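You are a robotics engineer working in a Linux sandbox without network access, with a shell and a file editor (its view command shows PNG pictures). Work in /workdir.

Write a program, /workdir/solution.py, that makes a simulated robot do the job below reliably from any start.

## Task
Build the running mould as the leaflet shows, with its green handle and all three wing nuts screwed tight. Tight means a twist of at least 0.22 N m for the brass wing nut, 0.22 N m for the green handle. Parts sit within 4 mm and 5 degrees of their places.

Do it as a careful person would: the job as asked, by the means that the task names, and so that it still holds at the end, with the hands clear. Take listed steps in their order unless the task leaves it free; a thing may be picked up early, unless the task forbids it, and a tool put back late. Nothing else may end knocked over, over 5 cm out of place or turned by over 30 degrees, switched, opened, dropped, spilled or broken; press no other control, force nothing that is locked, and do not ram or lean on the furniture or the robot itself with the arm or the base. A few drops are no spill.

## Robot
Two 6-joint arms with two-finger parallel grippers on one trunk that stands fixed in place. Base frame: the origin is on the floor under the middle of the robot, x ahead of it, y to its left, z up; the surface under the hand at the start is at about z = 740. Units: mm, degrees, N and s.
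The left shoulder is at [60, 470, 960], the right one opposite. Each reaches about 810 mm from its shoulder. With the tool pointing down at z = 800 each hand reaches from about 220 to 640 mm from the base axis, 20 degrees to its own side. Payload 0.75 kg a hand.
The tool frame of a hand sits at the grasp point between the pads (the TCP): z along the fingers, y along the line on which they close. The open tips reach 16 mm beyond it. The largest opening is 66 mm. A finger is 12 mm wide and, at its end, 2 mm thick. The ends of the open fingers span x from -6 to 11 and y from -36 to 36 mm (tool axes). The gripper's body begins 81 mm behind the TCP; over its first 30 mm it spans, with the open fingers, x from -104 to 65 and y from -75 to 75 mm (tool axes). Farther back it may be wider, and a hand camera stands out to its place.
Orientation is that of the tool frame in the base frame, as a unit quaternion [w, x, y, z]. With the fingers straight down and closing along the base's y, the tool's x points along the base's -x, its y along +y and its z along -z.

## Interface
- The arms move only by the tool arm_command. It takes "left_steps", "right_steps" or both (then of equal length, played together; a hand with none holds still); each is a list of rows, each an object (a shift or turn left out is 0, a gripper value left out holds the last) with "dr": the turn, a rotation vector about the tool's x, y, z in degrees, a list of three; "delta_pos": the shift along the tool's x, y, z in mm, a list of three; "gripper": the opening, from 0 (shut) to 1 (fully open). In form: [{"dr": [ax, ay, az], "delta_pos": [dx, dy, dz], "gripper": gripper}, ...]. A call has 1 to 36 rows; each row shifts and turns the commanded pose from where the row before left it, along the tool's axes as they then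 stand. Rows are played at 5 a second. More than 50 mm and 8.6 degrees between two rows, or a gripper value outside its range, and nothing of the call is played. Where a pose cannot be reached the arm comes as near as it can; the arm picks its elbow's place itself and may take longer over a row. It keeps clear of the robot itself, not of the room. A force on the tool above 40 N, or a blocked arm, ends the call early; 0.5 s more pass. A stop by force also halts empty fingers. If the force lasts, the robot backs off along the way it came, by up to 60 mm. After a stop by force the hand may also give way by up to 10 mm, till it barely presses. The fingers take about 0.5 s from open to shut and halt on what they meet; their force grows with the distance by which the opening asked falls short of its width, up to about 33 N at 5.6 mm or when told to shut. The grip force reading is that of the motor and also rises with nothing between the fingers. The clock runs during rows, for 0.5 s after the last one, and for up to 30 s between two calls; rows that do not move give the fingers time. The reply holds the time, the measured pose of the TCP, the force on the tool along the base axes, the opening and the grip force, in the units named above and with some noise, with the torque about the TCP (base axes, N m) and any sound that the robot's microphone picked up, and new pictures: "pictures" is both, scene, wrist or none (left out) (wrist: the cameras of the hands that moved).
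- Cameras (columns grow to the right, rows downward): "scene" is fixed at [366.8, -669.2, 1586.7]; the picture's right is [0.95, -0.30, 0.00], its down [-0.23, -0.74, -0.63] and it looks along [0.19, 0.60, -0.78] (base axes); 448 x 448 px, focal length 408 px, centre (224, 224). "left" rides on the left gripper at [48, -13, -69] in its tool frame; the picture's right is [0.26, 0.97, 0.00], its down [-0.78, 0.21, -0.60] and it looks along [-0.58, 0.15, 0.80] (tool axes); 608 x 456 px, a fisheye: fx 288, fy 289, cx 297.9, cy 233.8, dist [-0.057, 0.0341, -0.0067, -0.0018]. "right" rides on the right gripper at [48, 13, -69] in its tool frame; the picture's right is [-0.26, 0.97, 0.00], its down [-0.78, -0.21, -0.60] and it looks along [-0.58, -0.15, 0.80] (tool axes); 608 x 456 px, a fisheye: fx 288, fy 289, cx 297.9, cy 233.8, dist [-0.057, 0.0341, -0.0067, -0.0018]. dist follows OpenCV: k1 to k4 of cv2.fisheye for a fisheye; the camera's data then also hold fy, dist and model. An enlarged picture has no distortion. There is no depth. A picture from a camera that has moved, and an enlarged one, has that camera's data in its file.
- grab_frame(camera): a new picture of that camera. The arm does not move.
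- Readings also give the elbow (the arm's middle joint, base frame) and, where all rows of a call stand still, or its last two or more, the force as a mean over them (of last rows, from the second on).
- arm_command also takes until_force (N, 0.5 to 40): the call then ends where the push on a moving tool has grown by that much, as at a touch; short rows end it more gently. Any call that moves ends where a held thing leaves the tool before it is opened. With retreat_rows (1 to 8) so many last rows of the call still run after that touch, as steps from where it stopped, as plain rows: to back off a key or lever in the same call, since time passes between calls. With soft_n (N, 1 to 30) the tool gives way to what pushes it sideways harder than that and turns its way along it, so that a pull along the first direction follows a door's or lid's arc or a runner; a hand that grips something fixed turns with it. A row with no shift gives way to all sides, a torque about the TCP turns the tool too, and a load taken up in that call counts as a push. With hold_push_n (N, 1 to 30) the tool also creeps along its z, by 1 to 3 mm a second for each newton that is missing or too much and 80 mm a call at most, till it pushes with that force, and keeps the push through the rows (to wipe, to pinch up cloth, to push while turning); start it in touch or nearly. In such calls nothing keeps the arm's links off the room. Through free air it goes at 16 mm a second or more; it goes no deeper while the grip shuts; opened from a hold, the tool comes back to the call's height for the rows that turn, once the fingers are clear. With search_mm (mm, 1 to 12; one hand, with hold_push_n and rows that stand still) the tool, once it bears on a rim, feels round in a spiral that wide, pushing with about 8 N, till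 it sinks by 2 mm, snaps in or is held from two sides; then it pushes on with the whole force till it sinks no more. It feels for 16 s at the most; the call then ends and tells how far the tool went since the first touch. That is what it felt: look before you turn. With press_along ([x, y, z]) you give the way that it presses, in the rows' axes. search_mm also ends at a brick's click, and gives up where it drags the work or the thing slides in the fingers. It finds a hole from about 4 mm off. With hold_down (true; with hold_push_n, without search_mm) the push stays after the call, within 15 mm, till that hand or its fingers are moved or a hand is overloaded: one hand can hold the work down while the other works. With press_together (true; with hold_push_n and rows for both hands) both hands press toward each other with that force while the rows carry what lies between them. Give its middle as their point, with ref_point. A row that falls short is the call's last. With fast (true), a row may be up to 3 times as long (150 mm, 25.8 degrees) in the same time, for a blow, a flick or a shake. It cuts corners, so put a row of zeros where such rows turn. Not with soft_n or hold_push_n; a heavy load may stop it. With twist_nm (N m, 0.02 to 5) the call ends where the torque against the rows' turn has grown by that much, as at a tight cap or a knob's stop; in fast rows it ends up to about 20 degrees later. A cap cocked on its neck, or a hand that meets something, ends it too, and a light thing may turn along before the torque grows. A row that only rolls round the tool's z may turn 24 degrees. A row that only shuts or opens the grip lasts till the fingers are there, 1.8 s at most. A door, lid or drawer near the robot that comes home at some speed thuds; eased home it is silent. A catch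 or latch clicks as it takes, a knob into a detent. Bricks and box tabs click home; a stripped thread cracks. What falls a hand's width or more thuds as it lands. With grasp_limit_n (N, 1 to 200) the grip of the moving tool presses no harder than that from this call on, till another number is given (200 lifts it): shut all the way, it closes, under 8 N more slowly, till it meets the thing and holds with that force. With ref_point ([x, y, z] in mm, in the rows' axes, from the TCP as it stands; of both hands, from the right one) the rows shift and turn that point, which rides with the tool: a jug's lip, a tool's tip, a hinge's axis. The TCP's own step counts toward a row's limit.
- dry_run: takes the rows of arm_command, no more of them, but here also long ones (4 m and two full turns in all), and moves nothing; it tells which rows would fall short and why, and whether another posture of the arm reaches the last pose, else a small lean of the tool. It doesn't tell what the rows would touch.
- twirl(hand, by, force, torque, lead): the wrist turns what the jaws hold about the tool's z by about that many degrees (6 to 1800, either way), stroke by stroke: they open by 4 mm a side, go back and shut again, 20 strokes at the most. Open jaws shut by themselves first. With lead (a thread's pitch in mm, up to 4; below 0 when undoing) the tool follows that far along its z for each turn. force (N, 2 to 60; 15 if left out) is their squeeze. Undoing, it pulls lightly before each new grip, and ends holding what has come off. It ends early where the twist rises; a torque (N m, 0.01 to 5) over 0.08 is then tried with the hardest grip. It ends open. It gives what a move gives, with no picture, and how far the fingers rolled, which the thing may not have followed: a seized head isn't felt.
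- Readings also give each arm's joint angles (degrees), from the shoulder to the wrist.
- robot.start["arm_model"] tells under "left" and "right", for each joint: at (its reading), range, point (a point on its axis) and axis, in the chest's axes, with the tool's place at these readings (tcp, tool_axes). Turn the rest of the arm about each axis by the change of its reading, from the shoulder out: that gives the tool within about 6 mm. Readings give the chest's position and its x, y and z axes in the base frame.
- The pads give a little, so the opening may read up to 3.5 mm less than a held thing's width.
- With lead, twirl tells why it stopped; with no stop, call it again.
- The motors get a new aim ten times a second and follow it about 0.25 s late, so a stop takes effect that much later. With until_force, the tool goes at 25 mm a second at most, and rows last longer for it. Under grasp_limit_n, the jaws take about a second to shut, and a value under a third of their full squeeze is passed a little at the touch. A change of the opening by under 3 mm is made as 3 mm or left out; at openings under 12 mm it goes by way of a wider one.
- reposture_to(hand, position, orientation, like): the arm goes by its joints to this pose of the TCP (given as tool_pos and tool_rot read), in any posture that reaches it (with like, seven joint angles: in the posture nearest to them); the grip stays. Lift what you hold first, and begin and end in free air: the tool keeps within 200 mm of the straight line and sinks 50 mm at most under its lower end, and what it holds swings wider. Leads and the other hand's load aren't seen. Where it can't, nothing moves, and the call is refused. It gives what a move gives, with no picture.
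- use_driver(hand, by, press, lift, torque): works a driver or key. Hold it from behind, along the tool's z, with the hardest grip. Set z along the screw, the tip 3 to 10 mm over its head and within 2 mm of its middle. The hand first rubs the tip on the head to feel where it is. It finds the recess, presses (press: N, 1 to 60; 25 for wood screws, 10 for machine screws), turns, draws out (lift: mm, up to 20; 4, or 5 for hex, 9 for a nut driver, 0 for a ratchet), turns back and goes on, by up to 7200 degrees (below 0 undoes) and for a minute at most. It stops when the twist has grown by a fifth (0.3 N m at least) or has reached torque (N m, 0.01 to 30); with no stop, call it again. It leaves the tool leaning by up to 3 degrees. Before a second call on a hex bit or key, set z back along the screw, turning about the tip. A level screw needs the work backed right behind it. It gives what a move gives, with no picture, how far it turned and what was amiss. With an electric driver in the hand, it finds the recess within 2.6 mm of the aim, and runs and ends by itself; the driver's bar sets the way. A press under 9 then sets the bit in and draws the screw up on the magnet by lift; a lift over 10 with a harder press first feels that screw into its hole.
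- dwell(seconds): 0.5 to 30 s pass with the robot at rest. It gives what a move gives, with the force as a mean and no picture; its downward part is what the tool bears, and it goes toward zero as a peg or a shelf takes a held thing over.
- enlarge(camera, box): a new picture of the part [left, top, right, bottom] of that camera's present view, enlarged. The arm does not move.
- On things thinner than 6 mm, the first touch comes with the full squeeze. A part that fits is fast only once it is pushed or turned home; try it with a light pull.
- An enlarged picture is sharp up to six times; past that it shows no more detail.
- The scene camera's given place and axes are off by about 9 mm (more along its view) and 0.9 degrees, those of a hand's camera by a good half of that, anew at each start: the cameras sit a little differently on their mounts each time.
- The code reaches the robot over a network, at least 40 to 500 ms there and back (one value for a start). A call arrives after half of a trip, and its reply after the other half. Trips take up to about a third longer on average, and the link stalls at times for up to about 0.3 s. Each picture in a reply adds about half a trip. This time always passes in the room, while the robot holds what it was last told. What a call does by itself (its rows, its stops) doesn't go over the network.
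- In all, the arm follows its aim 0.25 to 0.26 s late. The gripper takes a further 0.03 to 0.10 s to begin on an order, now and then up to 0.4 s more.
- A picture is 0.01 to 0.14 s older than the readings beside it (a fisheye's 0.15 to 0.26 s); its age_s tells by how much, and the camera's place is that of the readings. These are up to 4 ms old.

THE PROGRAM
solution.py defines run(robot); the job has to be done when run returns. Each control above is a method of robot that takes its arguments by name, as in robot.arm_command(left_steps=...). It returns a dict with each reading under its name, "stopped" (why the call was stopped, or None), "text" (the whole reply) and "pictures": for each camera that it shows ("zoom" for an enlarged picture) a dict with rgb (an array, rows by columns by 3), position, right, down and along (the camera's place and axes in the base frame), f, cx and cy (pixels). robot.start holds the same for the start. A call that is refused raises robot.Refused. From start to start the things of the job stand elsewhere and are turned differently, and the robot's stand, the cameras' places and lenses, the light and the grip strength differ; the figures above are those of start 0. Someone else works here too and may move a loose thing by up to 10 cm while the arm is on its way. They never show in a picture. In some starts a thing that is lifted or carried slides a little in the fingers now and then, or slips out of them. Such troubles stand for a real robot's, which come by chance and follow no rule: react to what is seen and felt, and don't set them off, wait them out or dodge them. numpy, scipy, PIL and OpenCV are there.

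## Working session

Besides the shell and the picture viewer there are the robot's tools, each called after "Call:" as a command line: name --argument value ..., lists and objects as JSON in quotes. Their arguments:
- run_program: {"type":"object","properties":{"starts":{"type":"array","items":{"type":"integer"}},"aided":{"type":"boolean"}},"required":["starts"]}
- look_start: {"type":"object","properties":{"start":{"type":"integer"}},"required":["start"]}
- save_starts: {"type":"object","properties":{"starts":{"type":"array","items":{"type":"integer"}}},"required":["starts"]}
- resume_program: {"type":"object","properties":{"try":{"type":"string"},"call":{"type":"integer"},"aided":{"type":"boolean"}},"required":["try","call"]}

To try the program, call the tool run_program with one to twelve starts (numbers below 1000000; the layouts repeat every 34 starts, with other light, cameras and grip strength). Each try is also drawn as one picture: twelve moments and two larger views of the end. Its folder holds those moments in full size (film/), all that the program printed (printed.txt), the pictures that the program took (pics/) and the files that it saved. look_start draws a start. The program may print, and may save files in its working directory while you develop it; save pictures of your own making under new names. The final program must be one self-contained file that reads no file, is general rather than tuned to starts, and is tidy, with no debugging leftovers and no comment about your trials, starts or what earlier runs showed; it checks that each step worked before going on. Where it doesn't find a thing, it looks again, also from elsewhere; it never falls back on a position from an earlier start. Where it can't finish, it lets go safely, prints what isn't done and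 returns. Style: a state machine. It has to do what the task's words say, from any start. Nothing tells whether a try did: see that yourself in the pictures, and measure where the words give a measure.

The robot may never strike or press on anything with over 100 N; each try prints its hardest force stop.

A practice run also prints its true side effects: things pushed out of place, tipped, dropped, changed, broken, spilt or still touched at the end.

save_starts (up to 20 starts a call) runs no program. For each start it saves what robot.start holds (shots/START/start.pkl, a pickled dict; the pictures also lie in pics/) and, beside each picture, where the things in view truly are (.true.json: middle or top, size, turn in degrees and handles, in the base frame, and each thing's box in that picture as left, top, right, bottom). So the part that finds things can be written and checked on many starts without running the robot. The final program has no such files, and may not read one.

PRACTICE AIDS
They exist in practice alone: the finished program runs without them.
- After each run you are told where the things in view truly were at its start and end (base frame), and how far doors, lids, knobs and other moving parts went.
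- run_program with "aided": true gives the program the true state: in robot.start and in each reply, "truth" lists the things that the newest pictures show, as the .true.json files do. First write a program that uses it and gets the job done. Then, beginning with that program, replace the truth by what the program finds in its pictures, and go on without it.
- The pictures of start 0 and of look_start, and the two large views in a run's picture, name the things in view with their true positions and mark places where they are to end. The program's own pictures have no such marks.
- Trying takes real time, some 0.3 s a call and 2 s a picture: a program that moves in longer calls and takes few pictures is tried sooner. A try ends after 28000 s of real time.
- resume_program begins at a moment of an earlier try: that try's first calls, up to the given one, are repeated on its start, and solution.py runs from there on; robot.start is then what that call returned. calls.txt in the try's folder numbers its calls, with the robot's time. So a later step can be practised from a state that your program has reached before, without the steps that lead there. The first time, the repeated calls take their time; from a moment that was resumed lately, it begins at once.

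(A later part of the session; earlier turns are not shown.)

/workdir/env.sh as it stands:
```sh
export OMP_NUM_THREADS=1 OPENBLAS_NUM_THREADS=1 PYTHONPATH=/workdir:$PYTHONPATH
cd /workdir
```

```bash
. /workdir/env.sh; cat src/p5*.py src/p6*.py
```

```text
# ---------------------------------------------------------------- moving about

PARK = np.array([-30, -35, 120, 0, 90, 0.0])
SURVEY = np.array([[-13, -14, 129, -21, 51, -59], [-6, -12, 127, -20, 54, -106], [-5, 18, 94, -23, 56, -52],
                   [41, 24, 92, -63, 80, -106], [42, 43, 61, -53, 98, -128], [56, 45, 51, -42, 54, -128],
                   [33, 28, 76, -24, 52, -148], [36, 17, 106, 65, 56, 9], [55, 10, 99, -9, 79, 41],
                   [15, 17, 82, 6, 64, 149], [-12, 10, 108, 55, 35, 133]], float)
FAR = 40.0


class Setback(Exception):
    """A move that did not work; the state machine looks again and tries once more."""


class Stopped(Setback):
    """The robot has ended a move early."""


def separation(a, b):
    """How far two bodies are apart, up to FAR; below 0 where they meet."""
    least = FAR
    if norm(a.centre - b.centre) < a.shape.radius + b.shape.radius + FAR:
        for one, other in ((a, b), (b, a)):
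            points = apply(inv(other.T) @ one.T, one.shape.skin)
            points = points[(np.abs(points - other.shape.centre) < other.shape.half + FAR).all(1)]
            if len(points):
                least = min(least, float(other.shape.distance(points).min()))
    return least


def limb_gap(limbs, body):
    if norm(limbs - body.centre).min() > body.shape.radius + LIMB + FAR:
        return FAR
    return float(body.shape.distance(apply(inv(body.T), limbs)).min() - LIMB)


def arm_gap(arm, q, moving, other, their_q):
    """How near an arm and the bodies that move with it come to the other arm."""
    limbs, theirs, their_hand = arm.limbs(q), other.limbs(their_q), other.hand(other.tool(their_q))
    return min(norm(limbs[:, None] - theirs).min() - 2 * LIMB, limb_gap(limbs, their_hand),
               *(min(limb_gap(theirs, body), separation(body, their_hand)) for body in moving))


def room(arm, q, moving, bodies):
    """How near an arm and the bodies that move with it come to these bodies on the bench."""
    limbs = arm.limbs(q)
    least = min(limbs[:, 2].min() - LIMB - BENCH, FAR)
    for body in bodies:
        least = min(least, *(separation(part, body) for part in moving), limb_gap(limbs, body))
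    return float(least)


def lowest(body):
    return float(apply(body.T, body.shape.corners)[:, 2].min() - BENCH)


class Rig:
    """Both arms and the things on the bench: moves that keep clear of them, and pictures."""

    def __init__(self, robot):
        self.robot = robot
        self.arms = [Arm(name, robot.start) for name in ('left', 'right')]
        self.bodies, self.reserved, self.bench = [], [], None
        self.random = np.random.default_rng(0)

    def other(self, arm):
        return self.arms[arm is self.arms[0]]

    def others(self, *bodies):
        return [body for body in self.bodies if body not in bodies]

    def named(self, name):
        return [body for body in self.bodies if body.name == name]

    def call(self, control, **arguments):
        try:
            reply = getattr(self.robot, control)(**arguments)
        except self.robot.Refused as refusal:
            raise Setback(f'{control} was refused: {refusal}') from refusal
        if 'left_tool_pos' in reply:
            for arm in self.arms:
                arm.read(reply)
                if arm.load:
                    arm.load.T = arm.tool() @ arm.hold
        return reply

    def play(self, arm, aims, **options):
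        """Sends the arm's aim through these joint angles, one row each."""
        aims = [aim for a, b in zip([arm.aim] + aims, aims) for aim in arm.bridge(a, b)]
        for first in range(0, len(aims), 36):
            adrift, arm.adrift = arm.adrift, True
            try:
                reply = self.call('arm_command', **{arm.name + '_steps': [arm.row(aim) for aim in aims[first:first + 36]]}, **options)
                if reply['stopped']:
                    raise Stopped(f'the {arm.name} arm was stopped: {reply["stopped"]}')
            except Setback:
                arm.told(arm.aim_for(arm.q))
                raise
            arm.adrift = adrift
        return reply

    def follow(self, arm, path, pace=1.0, relax=True):
        """Leads the readings through these postures, at this share of the full speed.

        Relaxed, the arm ends with no strain on its joints' friction, so that it stays where it is.
        """
        aims, start = [], arm.q
        for goal in path:
            count = int(np.ceil(arm.effort(start, goal) / pace))
            way = np.clip((goal - start) / 0.06, -1, 1)
            shares = np.linspace(0, 1, max(count, 1) + 1)[1:]
            if goal is path[-1] and count > 1:
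                shares = np.r_[shares[:-1], 1 - 0.45 / count, 1 - 0.12 / count, 1]
            aims += [arm.aim_for(q, way) for q in start + shares[:, None] * (goal - start)]
            start = goal
        return self.play(arm, aims + aims[-1:] + [aims[-1], arm.aim_for(start)] * relax)

    def resume(self, arm):
        """Tells the arm its aim anew, as after a stop; it has to stand in free air."""
        arm.told(arm.aim_for(arm.q))
        self.call('reposture_to', hand=arm.name, position=arm.sent[:3, 3].tolist(), like=np.insert(arm.aim, 2, 0).tolist(),
                  orientation=Rotation.from_matrix(arm.sent[:3, :3]).as_quat()[[3, 0, 1, 2]].tolist())
        arm.adrift = False

    def posture(self, arm, T):
        q = arm.postures(T)
        if np.isnan(q).any():
            raise Setback(f'the {arm.name} arm cannot reach {T[:3, 3].round()}')
        return q

    def line(self, arm, T, speed=60.0):
        """Moves the tool straight to a pose at so many mm a second."""
        start = arm.tool()
        count = int(max(np.array(gap(start, T)) / [15, 6])) + 1
        path = [self.posture(arm, blend(start, T, share)) for share in np.linspace(0, 1, count + 1)[1:]]
        if np.abs(np.diff([arm.q] + path, axis=0)).max() > 60:
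            raise Setback(f'the {arm.name} wrist would have to flip')
        return self.follow(arm, path, speed / 225)

    def settle(self, arm, T, within=0.8, tries=5, tips=circle(15, 3, 10)):
        """Corrects the aim till these points of the tool stand where they are at T; tells the miss."""
        goal = self.posture(arm, T)
        for attempt in range(tries + 1):
            miss = norm((apply(arm.tool(), tips) - apply(T, tips)) * [1, 1, 0.6]).max()
            if miss < within or attempt == tries:
                return miss
            self.follow(arm, [arm.spared(goal)], 0.2)

    def view(self, arm):
        picture = self.call('grab_frame', camera=arm.name)['pictures'][arm.name]
        view = View(picture, arm.camera(), [arm.hand(whole=False), self.other(arm).hand()])
        view.arm, view.q, view.width = arm, arm.q, arm.width
        return view

    def clearance(self, arm, q):
        """How near the arm and its load come to the bench, the things on it and the other arm."""
        T, other = arm.tool(q), self.other(arm)
        moving = [arm.hand(T)] + ([arm.load.at(T @ arm.hold)] if arm.load else [])
        return min(room(arm, q, moving, self.others(arm.load)), *map(lowest, moving), arm_gap(arm, q, moving, other, other.q))

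    def passable(self, arm, path, ends, margin):
        """Whether a path keeps the margin, or near its ends no less than they have."""
        counts = [int(3 * arm.effort(a, b)) + 2 for a, b in zip(path, path[1:])]
        steps = np.vstack([np.linspace(a, b, n)[1:] for a, b, n in zip(path, path[1:], counts)])
        for index in self.random.permutation(len(steps) - 1):
            needed = min(margin, ends[0] + 2 * index - 1, ends[1] + 2 * (len(steps) - index - 2) - 1)
            if self.clearance(arm, steps[index]) < needed:
                return False
        return True

    def route(self, arm, goal):
        """Postures that lead to the goal over and round everything."""
        ends = self.clearance(arm, arm.q), self.clearance(arm, goal)
        for margin in (30, 15):
            for attempt in range(40):
                rise = (0, 50, 100, 170)[attempt % 4]
                via = [arm.raised(arm.q, rise), arm.raised(goal, rise)] if rise else []
                if attempt >= 4:
                    middle = (arm.q + goal) / 2 + self.random.normal(size=6) * [10, 0, 0, 20, 20, 30]
                    middle[1:3] += self.random.uniform(0, 0.8, 2) * (PARK - middle)[1:3]
                    via.insert(len(via) // 2, np.clip(middle, LIMITS[:, 0] + 10, LIMITS[:, 1] - 10))
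                if self.passable(arm, [arm.q] + via + [goal], ends, margin):
                    return via + [goal]
        raise Setback(f'no free way for the {arm.name} arm')

    def go(self, arm, goal):
        if arm.adrift and self.clearance(arm, arm.q) > 10:
            self.resume(arm)
        if np.abs(goal - arm.q).max() > 1.5:
            self.follow(arm, self.route(arm, goal), 0.7 if arm.load else 1.0)

    def grip(self, arm, opening, **options):
        arm.opening = float(np.clip(opening, 0, OPEN))
        self.play(arm, [arm.aim] * 3, **options)

    def survey(self, vary=0.0):
        """Pictures of the whole bench from high above it, in postures varied by so many degrees."""
        views = []
        for arm in self.arms:
            self.go(arm, PARK)
        for arm in [arm for arm in self.arms if not arm.load]:
            for q in SURVEY:
                self.follow(arm, [q + vary * self.random.uniform(-1, 1, 6) * [0.5, 0, 0, 1, 1, 2]])
                self.play(arm, [arm.aim] * 2)
                views.append(self.view(arm))
            self.follow(arm, [PARK])
        return views


# ---------------------------------------------------------------- finding things

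WORK_AREA = np.array([[170.0, -680.0], [830.0, 680.0]])
LEAFLET_AREA = np.array([[600.0, -450.0], [1000.0, 450.0]])
ON_BENCH = slack([10, 10, 0.4], [0.5, 0.5, 15])
SLACKS = dict(template=slack([10, 10, 6], [8, 8, 15]), nut=slack([10, 10, 1], [4, 4, 15]), handle=slack([10, 10, 1], [4, 4, 15]))
LIES = dict(
    slipper=[(np.eye(3), 0)], rest=[(np.eye(3), 0)], leaflet=[(np.eye(3), 0)],
    stock=[(np.eye(3), 0), (ry(90), 0), (ry(-90), 0)],
    brace=[(np.eye(3), 0), (rx(90), 0)],
    nut=[(rx(90), -0.5), (np.eye(3), 0)],
    handle=[(rx(77), 0), (np.eye(3), 0)],
    template=[(ry(roll), 0) for roll in (-69, 90, 180, -25, 0, 25, 55, 125, -45, -90, -125)]
    + [(rx(pitch), 0) for pitch in (-13, -7, 7, 13)] + [(np.eye(3), 12), (ry(-75), 8), (ry(-59), 0)])


def ramp(value, low, high):
    return np.clip((value - low) / (high - low), 0, 1)


def colours(view):
    """For each kind of thing, how much each pixel looks like it; the bench's colour is the measure."""
    if 'colours' not in view.cache:
        light = np.log(cv2.GaussianBlur(view.rgb.astype(np.float32), (0, 0), 0.7) + 6)
        bench = bench_pixels(view)[1]
        red, green, blue = np.moveaxis(light - (np.median(light[bench], 0) if bench.sum() > 2000 else np.log([66, 108, 115])), 2, 0)
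        warm, yellow = (red - green).astype(np.float32), (green - blue).astype(np.float32)
        brace = ramp(warm - yellow, 0.6, 0.76)
        stock = ramp(yellow - warm, -0.48, -0.38) * ramp(yellow, 0.18, 0.28) * ramp(warm, 0.45, 0.6) * ramp(green, -0.7, -0.4)
        wood = ramp(warm, 0.55, 0.65) * ramp(yellow, 0.08, 0.16) * (1 - brace) * (1 - 0.7 * stock)
        nut = ramp(yellow - 0.5 * warm, 0.02, 0.2) * ramp(warm, 0.25, 0.45)
        found = dict(
            brace=brace, stock=stock, slipper=wood, rest=wood, nut=nut,
            handle=ramp(yellow, 0.15, 0.27) * ramp(warm, 0.5, 0.35),
            template=np.maximum(ramp(warm, 0.3, 0.48), ramp(warm - green, 0.4, 0.6)) * ramp(yellow, 0.17, 0.1)
            * ramp(warm, 0.72, 0.6) * ramp(green, -0.9, -0.6),
            leaflet=ramp(warm, 0.35, 0.5) * ramp(green, 0, 0.3),
            bench=ramp(warm, 0.45, 0.25) * ramp(yellow, 0.2, 0.1) * ramp(warm - green, 0.6, 0.4))
        view.cache['colours'] = {name: (255 * image).astype(np.uint8) for name, image in found.items()}
    return view.cache['colours']


def open_pixels(view, bodies):
    """Where a picture shows the room with neither the robot nor these bodies in the way."""
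    pixels = np.moveaxis(np.mgrid[2:view.size[1]:4, 2:view.size[0]:4][::-1], 0, 2) - 0.5
    ends = view.centre + 900 * view.rays(pixels).reshape(-1, 3)
    free = view.sees(ends, bodies).reshape(pixels.shape[:2]).astype(np.uint8)
    return cv2.resize(cv2.erode(free, disc(3)), tuple(view.size), interpolation=cv2.INTER_NEAREST)


def bench_outline(views):
    """The corners of the bench top, as far as the views show it."""
    shown = sum(bench_map(view)[1] for view in views) > 1.5
    shown = cv2.morphologyEx(shown.astype(np.uint8), cv2.MORPH_OPEN, disc(15))
    corners = cv2.convexHull(np.argwhere(shown).astype(np.int32))[:, 0] * MAP_STEP + MAP_CORNER
    return Shape().solid(np.vstack([np.insert(corners, 2, z, 1) for z in (0, 2000)])).done(500)


def colour_volume(views, name, corner, cells, step, known):
    """For each cell of a grid: the share of the views that show the thing's colour there, not the bench."""
    flat = (np.moveaxis(np.indices(cells[:2] + (1,)), 0, 3)[:, :, 0] * step + corner).astype(np.float32)
    shown, against = np.zeros((2,) + cells, np.float32)
    for view in views:
        evidence = np.dstack([colours(view)[name], colours(view)['bench']]) * open_pixels(view, known)[..., None]
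        for level in range(cells[2]):
            points = flat[::2, ::2] + level * step * Z
            coarse = np.dstack([view.project(points), ramp(norm(points - view.centre), 800, 300) / 255]).astype(np.float32)
            fine = cv2.warpAffine(coarse, np.eye(2, 3) * 2, cells[1::-1], borderMode=cv2.BORDER_REPLICATE)
            seen = cv2.remap(evidence, fine[..., :2].copy(), None, cv2.INTER_LINEAR)
            shown[..., level] += fine[..., 2] * seen[..., 0]
            against[..., level] += fine[..., 2] * seen[..., 1]
    return shown / (shown + 2 * against + 0.1 + 0.03 * len(views))


@functools.cache
def probes(name):
    """Points within a thing's shape, and points just outside it."""
    shape = SHAPES[name]
    rim = np.clip(shape.radius / 6, 4, 12)
    points = shape.centre + np.random.default_rng(0).uniform(-1, 1, (40000, 3)) * (shape.half + 2 * rim)
    if name == 'leaflet':
        points = points[(points[:, 2] > 0) & (points[:, 2] < 20) & (points[:, 1] < -50)]
    distance = shape.distance(points)
    return points[distance < 0][:120], points[(distance > 0.6 * rim) & (distance < 1.4 * rim)][:120]


def resting(shape, R, place, lift=0.0):
    """The pose of a shape that is turned by R and lies on the bench with its middle over a place."""
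    p = np.append(place[:2], 0) - R @ shape.centre
    return pose(R, [p[0], p[1], BENCH + lift - (shape.corners @ R[2]).min()])


def guesses(views, name, region, bench, known, most):
    """The poses on the bench that best match where the thing's colour is seen."""
    shape, (inner, outer) = SHAPES[name], probes(name)
    step = 3.0 if shape.radius < 40 else 4.0
    tall = max(apply(resting(shape, R, Z, lift), inner)[:, 2].max() - BENCH for R, lift in LIES[name])
    corner = np.append(region[0] - shape.radius - 20, BENCH + 1.5)
    cells = tuple(np.ceil(np.append(region[1] + shape.radius + 20 - corner[:2], tall + 14) / step).astype(int) + 1)
    volume = colour_volume(views, name, corner, cells, step, known)
    span = int(min(shape.radius / 2, 100 if name == 'leaflet' else 30) / step)
    near = cv2.dilate(cv2.blur(volume.max(2), (3, 3)), disc(2 * span + 1))
    places = np.argwhere(near[::2, ::2] > 0.25) * 2
    spots = np.insert(places * step + corner[:2], 2, BENCH, 1)
    places = places[((spots[:, :2] >= region[0]) & (spots[:, :2] <= region[1])).all(1)
                    & (bench.distance(spots) < {'rest': -35, 'slipper': -25, 'leaflet': 100}.get(name, 0))]
    strides, volume, found = np.array([cells[1] * cells[2], cells[2], 1]), volume.ravel(), []
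    patches = places // (8 if name == 'template' else 2) @ [1000, 1]
    for (R, lift), yaw in itertools.product(LIES[name], range(0, 360, 24 if shape.radius < 40 else 5)):
        T, score = resting(shape, rz(yaw) @ R, np.zeros(2), lift), 0
        for points, weight in ((inner, 1), (outer, -0.6)):
            offsets = np.rint((apply(T, points) - [0, 0, corner[2]]) / step).astype(int)
            offsets = offsets[(offsets[:, 2] >= 0) & (offsets[:, 2] < cells[2])] @ strides
            score = score + weight * volume.take(places[:, :1] * strides[0] + places[:, 1:] * strides[1] + offsets, mode='clip').mean(1)
        order = np.argsort(-score)
        for index in order[np.sort(np.unique(patches[order], return_index=True)[1])[:12]]:
            found.append((score[index], shifted(T, np.append(places[index] * step + corner[:2], 0))))
    chosen = []
    for score, T in sorted(found, key=lambda f: -f[0]):
        if len(chosen) == most or score < 0.12:
            break
        apart = np.array([norm(apply(T, inner[:12]) - apply(other, inner[:12])).mean() for other in chosen])
        if (apart > 2.5 * step).all() and (apart < 1.5 * shape.radius).sum() < 10:
            chosen.append(T)
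    return chosen


def nearest_views(views, body, known, most):
    """The views that show most of a body, and largest."""
    points = apply(body.T, probes(body.name)[0][:30])
    worth = [view.sees(points, known).mean() / norm(view.centre - body.centre) for view in views]
    return [views[i] for i in np.argsort(worth)[::-1][:most] if worth[i] > 0]


def colour_share(views, body, known):
    """Of what the views show where the body is taken to be: the share that has its colour."""
    points, shares = apply(body.T, probes(body.name)[0]), []
    for view in views:
        column, row = np.rint(view.project(points[view.sees(points, known)])).astype(int).T
        shares.append((colours(view)[body.name][row, column] + 255.0 - colours(view)['bench'][row, column]) / 510)
    return float(np.concatenate(shares + [[0]]).mean())


def refine(views, body, known, reaches=(8, 4, 2), loose=None):
    """Fits the body to the views; returns how well they agree with it, from 0 to 1."""
    edges, count = fit(views, {body: SLACKS.get(body.name, ON_BENCH) if loose is None else loose}, known, reaches)[body]
    return edges * count / (count + 3) * colour_share(views, body, known)


def find(views, name, region, bench, known, count=1):
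    """Up to count things of this name, apart from the known ones; the best first."""
    scored = []
    for T in guesses(views, name, region, bench, known, 30 if name == 'template' else 8 + 6 * count):
        body = Body(name, SHAPES[name], T)
        scored.append((refine(nearest_views(views, body, known, 4), body, known, (12, 8, 4, 2)), body))
    found = []
    for score, body in sorted(scored, key=lambda s: -s[0]):
        sure = sum(other.score > 0.6 for other in found) >= count
        if len(found) < count + 2 and not sure and score > 0.2 and not any(overlap(body, other) for other in found + known):
            body = polish(views, body, known)
            found += [] if any(overlap(body, other) for other in found + known) else [body]
    return sorted((body for body in found if body.score > 0.38), key=lambda body: -body.score)[:count]


def overlap(body, other):
    return (other.shape.distance(apply(inv(other.T) @ body.T, probes(body.name)[0])) < 0).mean() > 0.25


def polish(views, body, known, rounds=3):
    """The best fit among a body's pose and the poses that are easily mistaken for it."""
    views = nearest_views(views, body, known, 6)
    if body.shape.radius < 40:
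        twins = [turned(body.T, rz(yaw), body.centre) for yaw in range(0, 360, 45)]
    else:
        twins = [body.T] + [body.T @ pose(None, way * 6 * np.eye(3)[body.shape.half.argmax()]) for way in (-1, 1)]
        if body.name in ('rest', 'leaflet'):
            twins += [body.T @ pose(None, way * np.eye(3)[body.shape.half[:2].argmin()]) for way in (-21, -14, -7, 7, 14, 21)]
        if body.name == 'leaflet':
            twins += [body.T @ pose(None, way * X) for way in (-45, -30, -15, 15, 30, 45)]
        if body.name == 'slipper':
            twins += [turned(T, rz(180), body.centre) for T in twins]
        if body.name == 'template':
            twins += [turned(body.T, rmat(roll * body.T[:3, 1]), body.centre) for roll in (-10, 10)]
            twins += [body.T @ pose(rz(180), [0, y, 0]) for y in (137, 157, 177)]
    twins = [body.at(T) for T in twins]
    for twin in twins:
        twin.score = refine(views, twin, known, (5, 3, 2, 2))
    best = max(twins, key=lambda twin: twin.score)
    again = rounds > 1 and best.score < 0.6 and norm(best.centre - body.centre) > 4
    return polish(views, best, known, rounds - 1) if again else best
```

```bash
. /workdir/env.sh; cat src/p7*.py
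```

```text
# ---------------------------------------------------------------- grasps and the order of moves

class Grasp:
    """The tool's pose in a part's frame. Only a final grasp can put the part in its place."""

    def __init__(self, contact, approach, closing, depth, width, final, cost):
        self.T = frame(approach, closing, contact) @ pose(None, [-PAD_X, 0, depth - TIP])
        self.width, self.final, self.cost = width, final, cost
        self.opening = min(width + 17, OPEN)

    def at(self, T):
        grasp = copy.copy(self)
        grasp.T = T
        return grasp


def fan(contact, approach, closing, depth, width, tilts, final=False, cost=0.0):
    """Grasps at one place, tilted about the line on which the fingers close, either way round."""
    return [Grasp(contact, rmat(tilt * closing) @ approach, way * closing, depth, width, final, cost + abs(tilt) / 200)
            for tilt in tilts for way in (1, -1)]


def on_axis(height, depth, width):
    """Grasps from above with the part's axis on that of the wrist."""
    return [Grasp([0, way * PAD_X, height], -Z, way * X, depth, width, True, 0) for way in (1, -1)]


TILTS = (0, -15, 15, -30, 30, -45, 45, -57, 57)
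GRASPS = dict(
    slipper=fan([4, 0, 10], -Z, Y, 5, 50, TILTS, True) + fan([19, 0, 29], -Z, Y, 7, 44, TILTS, True, 0.2),
    stock=fan([0, 10, 58], -Z, X, 12, 18, TILTS[:5], True) + fan([0, 55, 58], -Z, X, 12, 18, TILTS)
    + [g for side in (-X, X) for g in fan([0, 83, 52.5], side, Z, 5, 35, (0, -30, 30), cost=0.5)],
    brace=fan([0, 0, 8], -Z, Y, 4.5, 24, TILTS[:5], True) + fan([0, 0, 8.5], -Z, Y, 4, 24, TILTS[5:], True)
    + [g for side in (-Y, Y) for g in fan([30, 0, 5.8], side, Z, 7, 11.6, (0, -30, 30), cost=0.5)],
    nut=on_axis(15, 9, 41) + fan([0, 0, 14.6], -Z, X, 3.6, 41, (-45, 45, -135, 135))
    + fan([0, 0, 14.6], -Z, X, 4.5, 41, (-65, 65, -90, 90, -115, 115)) + fan([0, 0, 14.6], -Z, X, 3, 41, (-35, 35, -145, 145), cost=0.3),
    handle=on_axis(30, 9, 36) + fan([0, 0, 30], -Z, X, 8, 36, (-22, 22, -38, 38, -52, 52, -77, 77, -105, 105, -125, 125)),
    template=[g for y in (60, 82, 104) for g in fan([0, y, 64], -Z, X, 6, 23, TILTS, True, abs(y - 82) / 100)]
    + [g for y, z in ((62, 51.7), (83, 52.5), (104, 51.7)) for g in fan([10.5, y, z], -X, Z, 7, 40, (0, -20, 20, -40, 40))]
    + [g for y in (55, 82, 109) for g in fan([-10.5, y, 64], X, Z, 9, 16, (0, -20, 20, -40, 40), cost=abs(y - 82) / 100)]
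    + [g for y in (60, 104) for g in fan([0, y, 62], Z, X, 5, 23, (0, -20, 20, -40, 40))])


@functools.cache
def crowding(name, grasp):
    """A cost for how near the part comes to the hand's camera."""
    room = SHAPES[name].distance(apply(grasp.T, [[48, 0, -69]]))[0]
    return 3 * ramp(room, 65, 20) ** 2 if room > 15 else np.inf


def way_in(T):
    """The direction in which open fingers come down on a part without touching it."""
    return unit(T[..., :3, 1] * T[..., 2:3, 1] - Z)


def backed(T, by, aloft=False):
    """The tool so far back on its way to a part that lies on the bench or is held aloft."""
    return shifted(T, -by * np.where(np.asarray(aloft)[..., None], T[..., :3, 2], way_in(T)))


RISE = 45.0
COMFORT = np.array([30, 9, 30, 50, 30, 45])


def strain(arm, tools, aloft=False, fine=False):
    """How awkward it is for the arm to come down to these tool poses; inf where it cannot. Fine work needs a bent elbow."""
    q, above = arm.postures(tools), arm.postures(backed(tools, RISE, aloft))
    margin = np.minimum(q - LIMITS[:, 0], LIMITS[:, 1] - q)
    cost = (ramp(margin, COMFORT, 0) ** 2).sum(-1) + (np.abs(q - above).max(-1) / 40) ** 2 + (q[..., 3] / 170) ** 2
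    cost = cost + fine * (np.maximum(65 - q[..., 2], 0) / 18) ** 2
    return np.where(np.isfinite(cost) & (margin > 1.5).all(-1), cost, np.inf)


def aliases(body):
    """The poses that a part has as well; a round part's x axis is made level."""
    if body.name != 'handle':
        return np.array([body.T, body.T @ pose(rx(180), [0, 0, 11.6])][:2 if body.name == 'brace' else 1])
    axis = body.T[:3, 2]
    if axis[2] > 0.9:
        return np.array([body.T @ pose(rz(yaw)) for yaw in range(0, 180, 15)])
    return frame(axis, Z, body.T[:3, 3])[None]


GRID = 5.0


def free_room(bench, bodies):
    """Functions of places on the bench: how far from its rim, and how far from these bodies."""
    size = ((WORK_AREA[1] - WORK_AREA[0]) / GRID).astype(int) + 40

    def cells(points):
        return np.clip(np.rint((points[..., :2] - WORK_AREA[0]) / GRID).astype(np.int32) + 20, 0, size - 1)

    def distances(outlines, inside):
        free = np.full(size, 1 - inside, np.uint8)
        for outline in outlines:
            cv2.fillConvexPoly(free, cv2.convexHull(cells(outline)[:, ::-1].copy()), inside)
        table = GRID * np.minimum(cv2.distanceTransform(free, cv2.DIST_L2, 5), 100)
        return lambda points: table[tuple(np.moveaxis(cells(points), -1, 0))]

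    return distances([bench.corners], 1), distances([apply(body.T, body.shape.corners) for body in bodies], 0)


def spread(poses, points):
    """These points at each of these poses."""
    return points @ poses[:, :3, :3].transpose(0, 2, 1) + poses[:, None, :3, 3]


def lying_about(shape, turns, step):
    """Poses all over the near part of the bench."""
    places = np.mgrid[220:640:step, -560:561:step, :1].reshape(3, -1).T
    return np.vstack([shifted(np.repeat(resting(shape, R, np.zeros(2))[None], len(places), 0), places) for R in turns])


STABLE = dict(slipper=[np.eye(3)], stock=[np.eye(3)], brace=[np.eye(3)], nut=[np.eye(3), rx(90)],
              handle=[np.eye(3), rx(77)], template=[ry(90), ry(-69)])


def set_downs(rig, body):
    """Poses in which a part may be put down on the way, and a cost for the lack of room there."""
    poses = lying_about(body.shape, [rz(yaw) @ R for R in STABLE[body.name] for yaw in range(0, 360, 30)], 40)
    rim, things = free_room(rig.bench, [other for other in rig.bodies + rig.reserved if other is not body])
    points = spread(poses, probes(body.name)[1][:30])
    rim, things = rim(points).min(1), things(points).min(1)
    cost = 1.5 * ramp(things, 100, 10) ** 2 + ramp(rim, 50, 10) ** 2 + norm(poses[:, :2, 3] - body.centre[:2]) / 700
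    return poses[(rim > 15) & (things > 15)], cost[(rim > 15) & (things > 15)]


@functools.cache
def meeting_poses(name):
    """Poses in the air between the arms, where one hand may take a part from the other."""
    turns = Rotation.random(900, rng=0).as_matrix()
    places = np.random.default_rng(0).uniform([300, -50, BENCH + 170], [460, 50, BENCH + 240], (len(turns), 3))
    return np.array([pose(R, p - R @ SHAPES[name].centre) for R, p in zip(turns, places)])


@functools.cache
def clash(giving, taking):
    """A cost for how close two hands come with these grasps on one part."""
    if not taking.final:
        return np.inf
    giver, taker = (Body('', hand_shape(round(g.opening)), g.T) for g in (giving, taking))
    least = min(separation(giver.at(shifted(giver.T, -a * giver.T[:3, 2])), taker.at(shifted(taker.T, -b * taker.T[:3, 2])))
                for a, b in ((0, 0), (20, 0), (0, 20)))
    return 2 * ramp(least, 25, 6) ** 2 if least > 6 else np.inf


START, GOAL, DOWN, AIR = range(4)
Step = collections.namedtuple('Step', 'arm kind T grasp')


class Plan:
    """The cheapest chain of grasps, set-downs and handovers that takes a part to one of its goals.

    Each step is an arm with a grasp on the part at a pose. Collisions are checked only along the
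    cheapest chain, and then the search is repeated, till a chain holds. Ghosts are what will stand
    on the bench when the part is needed. A plan that puts the part aside is carried out before
    they stand there, and ends at its first set-down.
    """

    def __init__(self, rig, body, goals, goal_costs=0.0, ghosts=(), aside=False):
        self.rig, self.body, self.ghosts, self.aside = rig, body, ghosts, aside
        self.holder = next((k for k, arm in enumerate(rig.arms) if arm.load is body), None)
        self.grasps = GRASPS[body.name] + [arm.grasp for arm in rig.arms if arm.load is body]
        downs, down_costs = set_downs(rig, body)
        groups = [aliases(body), np.array(goals), downs,
                  meeting_poses(body.name)[:0 if body.name in ('slipper', 'nut', 'handle') else None]]
        self.poses, self.kind = np.vstack(groups), np.repeat(range(4), [len(group) for group in groups])
        self.extra = np.zeros(len(self.poses))
        self.extra[self.kind == GOAL], self.extra[self.kind == DOWN] = goal_costs, down_costs
        self.cost = np.full((2, len(self.poses), len(self.grasps)), np.inf, np.float32)
        fine = (self.kind == GOAL) & (body.name != 'slipper')
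        for index, grasp in enumerate(self.grasps):
            tools = self.poses @ grasp.T
            heights = (tools[:, 2, :3] @ hand_shape(round(grasp.opening)).corners.T).min(1) + tools[:, 2, 3] - BENCH
            usable = (heights > 0.3) & ((self.kind == AIR) | (np.abs(tools[:, 2, 1]) < 0.75))
            usable &= (self.kind != GOAL) | grasp.final
            for k, arm in enumerate(rig.arms):
                self.cost[k, usable, index] = strain(arm, tools[usable], self.kind[usable] == AIR, fine[usable])
            self.cost[..., index] += (grasp.cost + crowding(body.name, grasp)) * (index < len(GRASPS[body.name]))
        self.checked = set()
        self.total, self.steps = self.search()

    def cheapest(self):
        """The cheapest chain as far as is known: its cost, and the arm, pose and grasp of each step, as numbers."""
        count, cost = len(GRASPS[self.body.name]), self.cost
        ends, air = np.flatnonzero((self.kind == GOAL) | (self.kind == DOWN)), np.flatnonzero(self.kind == AIR)
        passing = np.full((2, len(self.grasps), count), np.inf)
        for (k, given), taken in itertools.product(np.argwhere(np.isfinite(cost[:, air]).any(1)), range(count)):
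            passing[k, given, taken] = 2 + clash(self.grasps[given], self.grasps[taken])
            if np.isfinite(passing[k, given, taken]):
                passing[k, given, taken] += (cost[k, air, given] + cost[1 - k, air, taken]).min()
        lying = np.where(self.kind == GOAL, self.extra, np.inf)
        for last in [False] * 3 + [True]:
            if last and self.aside:
                lying = np.where(self.kind == DOWN, np.minimum(lying, self.extra + 20), np.inf)
            putting = (cost[:, ends] + lying[ends, None]).min(1)
            holding = np.minimum(putting, (passing + putting[::-1, None, :count]).min(2))
            taking = self.extra + 2 + (cost + holding[:, None])[..., :count].min((0, 2))
            lying = np.where(self.kind == START if last else self.kind != GOAL, taking, lying)

        def take(node):
            k, index = np.unravel_index((cost[:, node] + holding)[:, :count].argmin(), (2, count))
            return k, node, index

        if self.holder is None:
            chain = [take(lying[self.kind == START].argmin())]
            total = lying[chain[0][1]]
        else:
            chain, total = [(self.holder, 0, count)], holding[self.holder, count]
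        while np.isfinite(total) and len(chain) < 12:
            k, _, index = chain[-1]
            if holding[k, index] < putting[k, index]:
                taken = (passing[k, index] + putting[1 - k, :count]).argmin()
                node = air[(cost[k, air, index] + cost[1 - k, air, taken]).argmin()]
                chain += [(k, node, index), (1 - k, node, taken)]
                continue
            node = ends[(cost[k, ends, index] + lying[ends]).argmin()]
            chain.append((k, node, index))
            if self.kind[node] == GOAL or self.aside:
                return total, chain[self.holder is not None:]
            chain.append(take(node))
        return np.inf, []

    def tightness(self, k, node, index):
        """A cost for how near the hand comes to other things in a step; inf if it is too near."""
        arm, grasp, kind, least = self.rig.arms[k], self.grasps[index], self.kind[node], FAR
        if self.ghosts and kind == GOAL:
            return 0.0
        for back in (0, 20, RISE):
            T = backed(self.poses[node] @ grasp.T, back, kind == AIR)
            q, hand = arm.postures(T), [arm.hand(T, grasp.opening)]
            if np.isnan(q).any():
                return np.inf
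            least = min(least, room(arm, q, hand, self.rig.others(self.body)) - back / 10)
            if self.ghosts and (kind == DOWN or not self.aside):
                least = min(least, room(arm, q, hand, self.ghosts) - 18)
        return 2 * ramp(least, 10, 1) ** 2 if least > 1 else np.inf

    def search(self):
        """The cost and the steps of the cheapest chain that holds; no steps if there is none."""
        for _ in range(150):
            (total, chain), before = self.cheapest(), self.cost.copy()
            first = self.holder is None and not self.checked
            starts = [tuple(step) for step in np.argwhere(np.isfinite(self.cost[:, self.kind == START]))] if first else []
            for step in set(chain + starts) - self.checked:
                self.cost[step] += self.tightness(*step)
                self.checked.add(step)
            for given, taken in zip(chain, chain[1:]):
                if self.kind[given[1]] == AIR == self.kind[taken[1]] and not self.can_meet(given, taken):
                    self.cost[:, given[1]] = np.inf
            if all(self.cost[step] < before[step] + 0.1 for step in chain):
                return total, [Step(self.rig.arms[k], self.kind[node], self.poses[node], self.grasps[index]) for k, node, index in chain]
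        return np.inf, []

    def can_meet(self, *steps):
        (giver, p), (taker, q) = ((self.rig.arms[k], self.rig.arms[k].postures(self.poses[node] @ self.grasps[index].T))
                                  for k, node, index in steps)
        return min(norm(giver.limbs(p)[:, None] - taker.limbs(q)).min() - 2 * LIMB, limb_gap(giver.limbs(p), taker.hand(taker.tool(q))),
                   limb_gap(taker.limbs(q), giver.hand(giver.tool(p)))) > 30


# ---------------------------------------------------------------- where the parts belong

State = enum.Enum('State', 'SURVEY PREPARE SLIPPER STOCK TEMPLATE HANDLE LOW_BRACE HIGH_BRACE LOW_NUT HIGH_NUT STOCK_NUT '
                           'CHECK RECOVER GIVE_UP DONE')
Place = collections.namedtuple('Place', 'part stud seats')
Stud = collections.namedtuple('Stud', 'part top')
STUDS = dict(centre=Stud('slipper', [*CENTRE_STUD, 78.9]), low=Stud('slipper', [*LOW_STUD, 90.8]),
             high=Stud('slipper', [*HIGH_STUD, 102.8]), stock=Stud('stock', [*(STOCK_STUD - CENTRE_STUD), 102.7]))


def seats(spot, z, yaws=(0,)):
    return np.array([pose(rz(yaw), [*spot, z]) for yaw in yaws])


def brace_seats(post, stud, z):
    return seats((post + stud)[:2] / 2, z, azimuth(stud - post) + np.array([0, 180]))


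ANY_WAY = range(0, 360, 30)
PLACES = {
    State.SLIPPER: Place('slipper', None, seats((0, 0), 0)),
    State.STOCK: Place('stock', 'centre', seats(CENTRE_STUD, 0)),
    State.TEMPLATE: Place('template', 'centre', seats(CENTRE_STUD, 0)),
    State.HANDLE: Place('handle', 'centre', seats(CENTRE_STUD, 72, ANY_WAY)),
    State.LOW_BRACE: Place('brace', 'low', brace_seats(LOW_STUD, STOCK_STUD, 71.8)),
    State.HIGH_BRACE: Place('brace', 'high', brace_seats(HIGH_STUD, STOCK_STUD, 83.8)),
    State.LOW_NUT: Place('nut', 'low', seats(LOW_STUD, 83.6, ANY_WAY)),
    State.HIGH_NUT: Place('nut', 'high', seats(HIGH_STUD, 95.6, ANY_WAY)),
    State.STOCK_NUT: Place('nut', 'stock', seats(STOCK_STUD, 95.6, ANY_WAY))}
SCREWS = ('handle', 'nut')
ELBOW_ROOM = 24.0


def ghosts(site, before=None):
    """The mould as it will stand on a site before this step, or in the end."""
    return [Body(place.part, SHAPES[place.part], site @ place.seats[0])
            for state, place in PLACES.items() if before is None or state.value < before.value]


@functools.cache
def props(state):
    """Tool poses, in the slipper's frame, in which shut fingertips hold the mould down while a hand turns this screw."""
    random, mould, found = np.random.default_rng(0), ghosts(np.eye(4), State(state.value + 1)), []
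    turning = Shape().lathe(0, 0, [(45, 0), (65, 75)]).lathe(0, 0, [(100, 85), (100, 400)]).done(20)
    mould.append(Body('', turning, shifted(mould[-1].T, 15 * Z * (state is State.HANDLE))))
    spots = [[x, y, 17.6] for x in (-64, 64) for y in (-10, 10)]
    if state is State.HANDLE:
        spots += [[x, y, top] for x, top in ((-117, 71.8), (117, 83.8)) for y in (-12, 12)]
    else:
        spots += [[0, -35, 70], [0, 75, 72]] + [apply(body.T, [x, 0, 11.6]) for body in mould if body.name == 'brace' for x in (-50, 0, 50)]
    while len(found) < 300:
        T = pose(rz(random.uniform(0, 360)) @ ry(random.uniform(122, 165)) @ rz(random.uniform(0, 360))) @ pose(None, [-PAD_X, 0, -TIP])
        T = shifted(T, spots[random.integers(len(spots))] - apply(T, hand_shape(0).corners)[:, 2].min() * Z)
        hands = [Body('', hand_shape(0), backed(shifted(T, rise * Z), back, True)) for rise, back in ((6, 0), (12, 25), (12, RISE))]
        if all(separation(hand, body) > 5 and apply(hand.T, hand.shape.corners)[:, 2].min() > 15 for hand in hands for body in mould):
            found.append(T)
    return np.array(found)


def upright_strain(arm, places):
    """The strain of standing straight above these places with the wrist's roll in mid range."""
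    outward = unit((places - arm.shoulder) * [1, 1, 0])
    tools = np.zeros((len(places), 4, 4))
    tools[:, :3], tools[:, 3, 3] = np.stack([-outward, np.cross(Z, outward), 0 * outward - Z, places], 2), 1
    return strain(arm, tools, fine=True)


def screwing_strain(rig, sites, state, held):
    """How awkward it is on each site for one arm to turn a screw, and for the other to hold the mould if it is to be held."""
    screws, costs = spread(sites, PLACES[state].seats[:1, :3, 3] + (37 if state is State.HANDLE else 22) * Z)[:, 0], []
    for arm in rig.arms:
        costs.append(2 * upright_strain(arm, screws))
        able = np.isfinite(costs[-1])
        if held and able.any():
            costs[-1][able] += np.min([strain(rig.other(arm), sites[able] @ T, True) for T in props(state)[:150]], 0)
    return np.minimum(*costs)


def sites(rig, slipper):
    """Poses for the slipper at which the arms can build the mould, and their costs; the best first."""
    poses = np.vstack([[slipper.T], lying_about(slipper.shape, [rz(yaw) for yaw in range(0, 360, 10)], 20)])
    cost = np.r_[0, 2 + norm(poses[1:, :2, 3] - slipper.T[:2, 3]) / 700]
    base = np.mgrid[-130:131:20, -25:26:50, :1].reshape(3, -1).T
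    outline = np.vstack([base, np.mgrid[-9:10:18, -46:176:17, :1].reshape(3, -1).T])
    rim, fixtures = (f(spread(poses, outline)).min(1) for f in free_room(rig.bench, [b for b in rig.bodies if b.name not in GRASPS]))
    cost = cost + np.where((rim > 10) & (fixtures > 35), 2 * ramp(rim, 35, 10) ** 2 + 3 * ramp(fixtures, 110, 35) ** 2, np.inf)
    poses, cost = poses[np.isfinite(cost)], cost[np.isfinite(cost)]
    for body in rig.others(slipper):
        if body.name in GRASPS:
            apart = free_room(rig.bench, [body])[1](spread(poses, base if body.name == 'stock' else outline)).min(1)
            cost = cost + np.where(apart < ELBOW_ROOM + GRID, 5 if body.name == 'template' else 3, 1.5 * ramp(apart, 90, ELBOW_ROOM) ** 2)
    screws = [state for state, place in PLACES.items() if place.part in SCREWS]
    bound = cost + sum(screwing_strain(rig, poses, state, False) for state in screws)
    best = np.argsort(bound)[:min(3000, np.isfinite(bound).sum())]
    poses, cost = poses[best], cost[best] + sum(screwing_strain(rig, poses[best], state, True) for state in screws)
    for name in ('stock', 'template', 'brace'):
        for place, body in zip([place for place in PLACES.values() if place.part == name], rig.named(name)):
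            handed = name == 'template' and body.T[2, 2] < 0.8
            cost = cost + np.min([strain(arm, poses @ place.seats[0] @ grasp.T, fine=True) + grasp.cost + crowding(name, grasp)
                                  + 2 * ((arm.side * body.T[1, 3] > 0) != handed)
                                  for arm in rig.arms for grasp in GRASPS[name] if grasp.final], 0)
    best = np.argsort(cost)[:min(60, np.isfinite(cost).sum())]
    return poses[best], cost[best]
```

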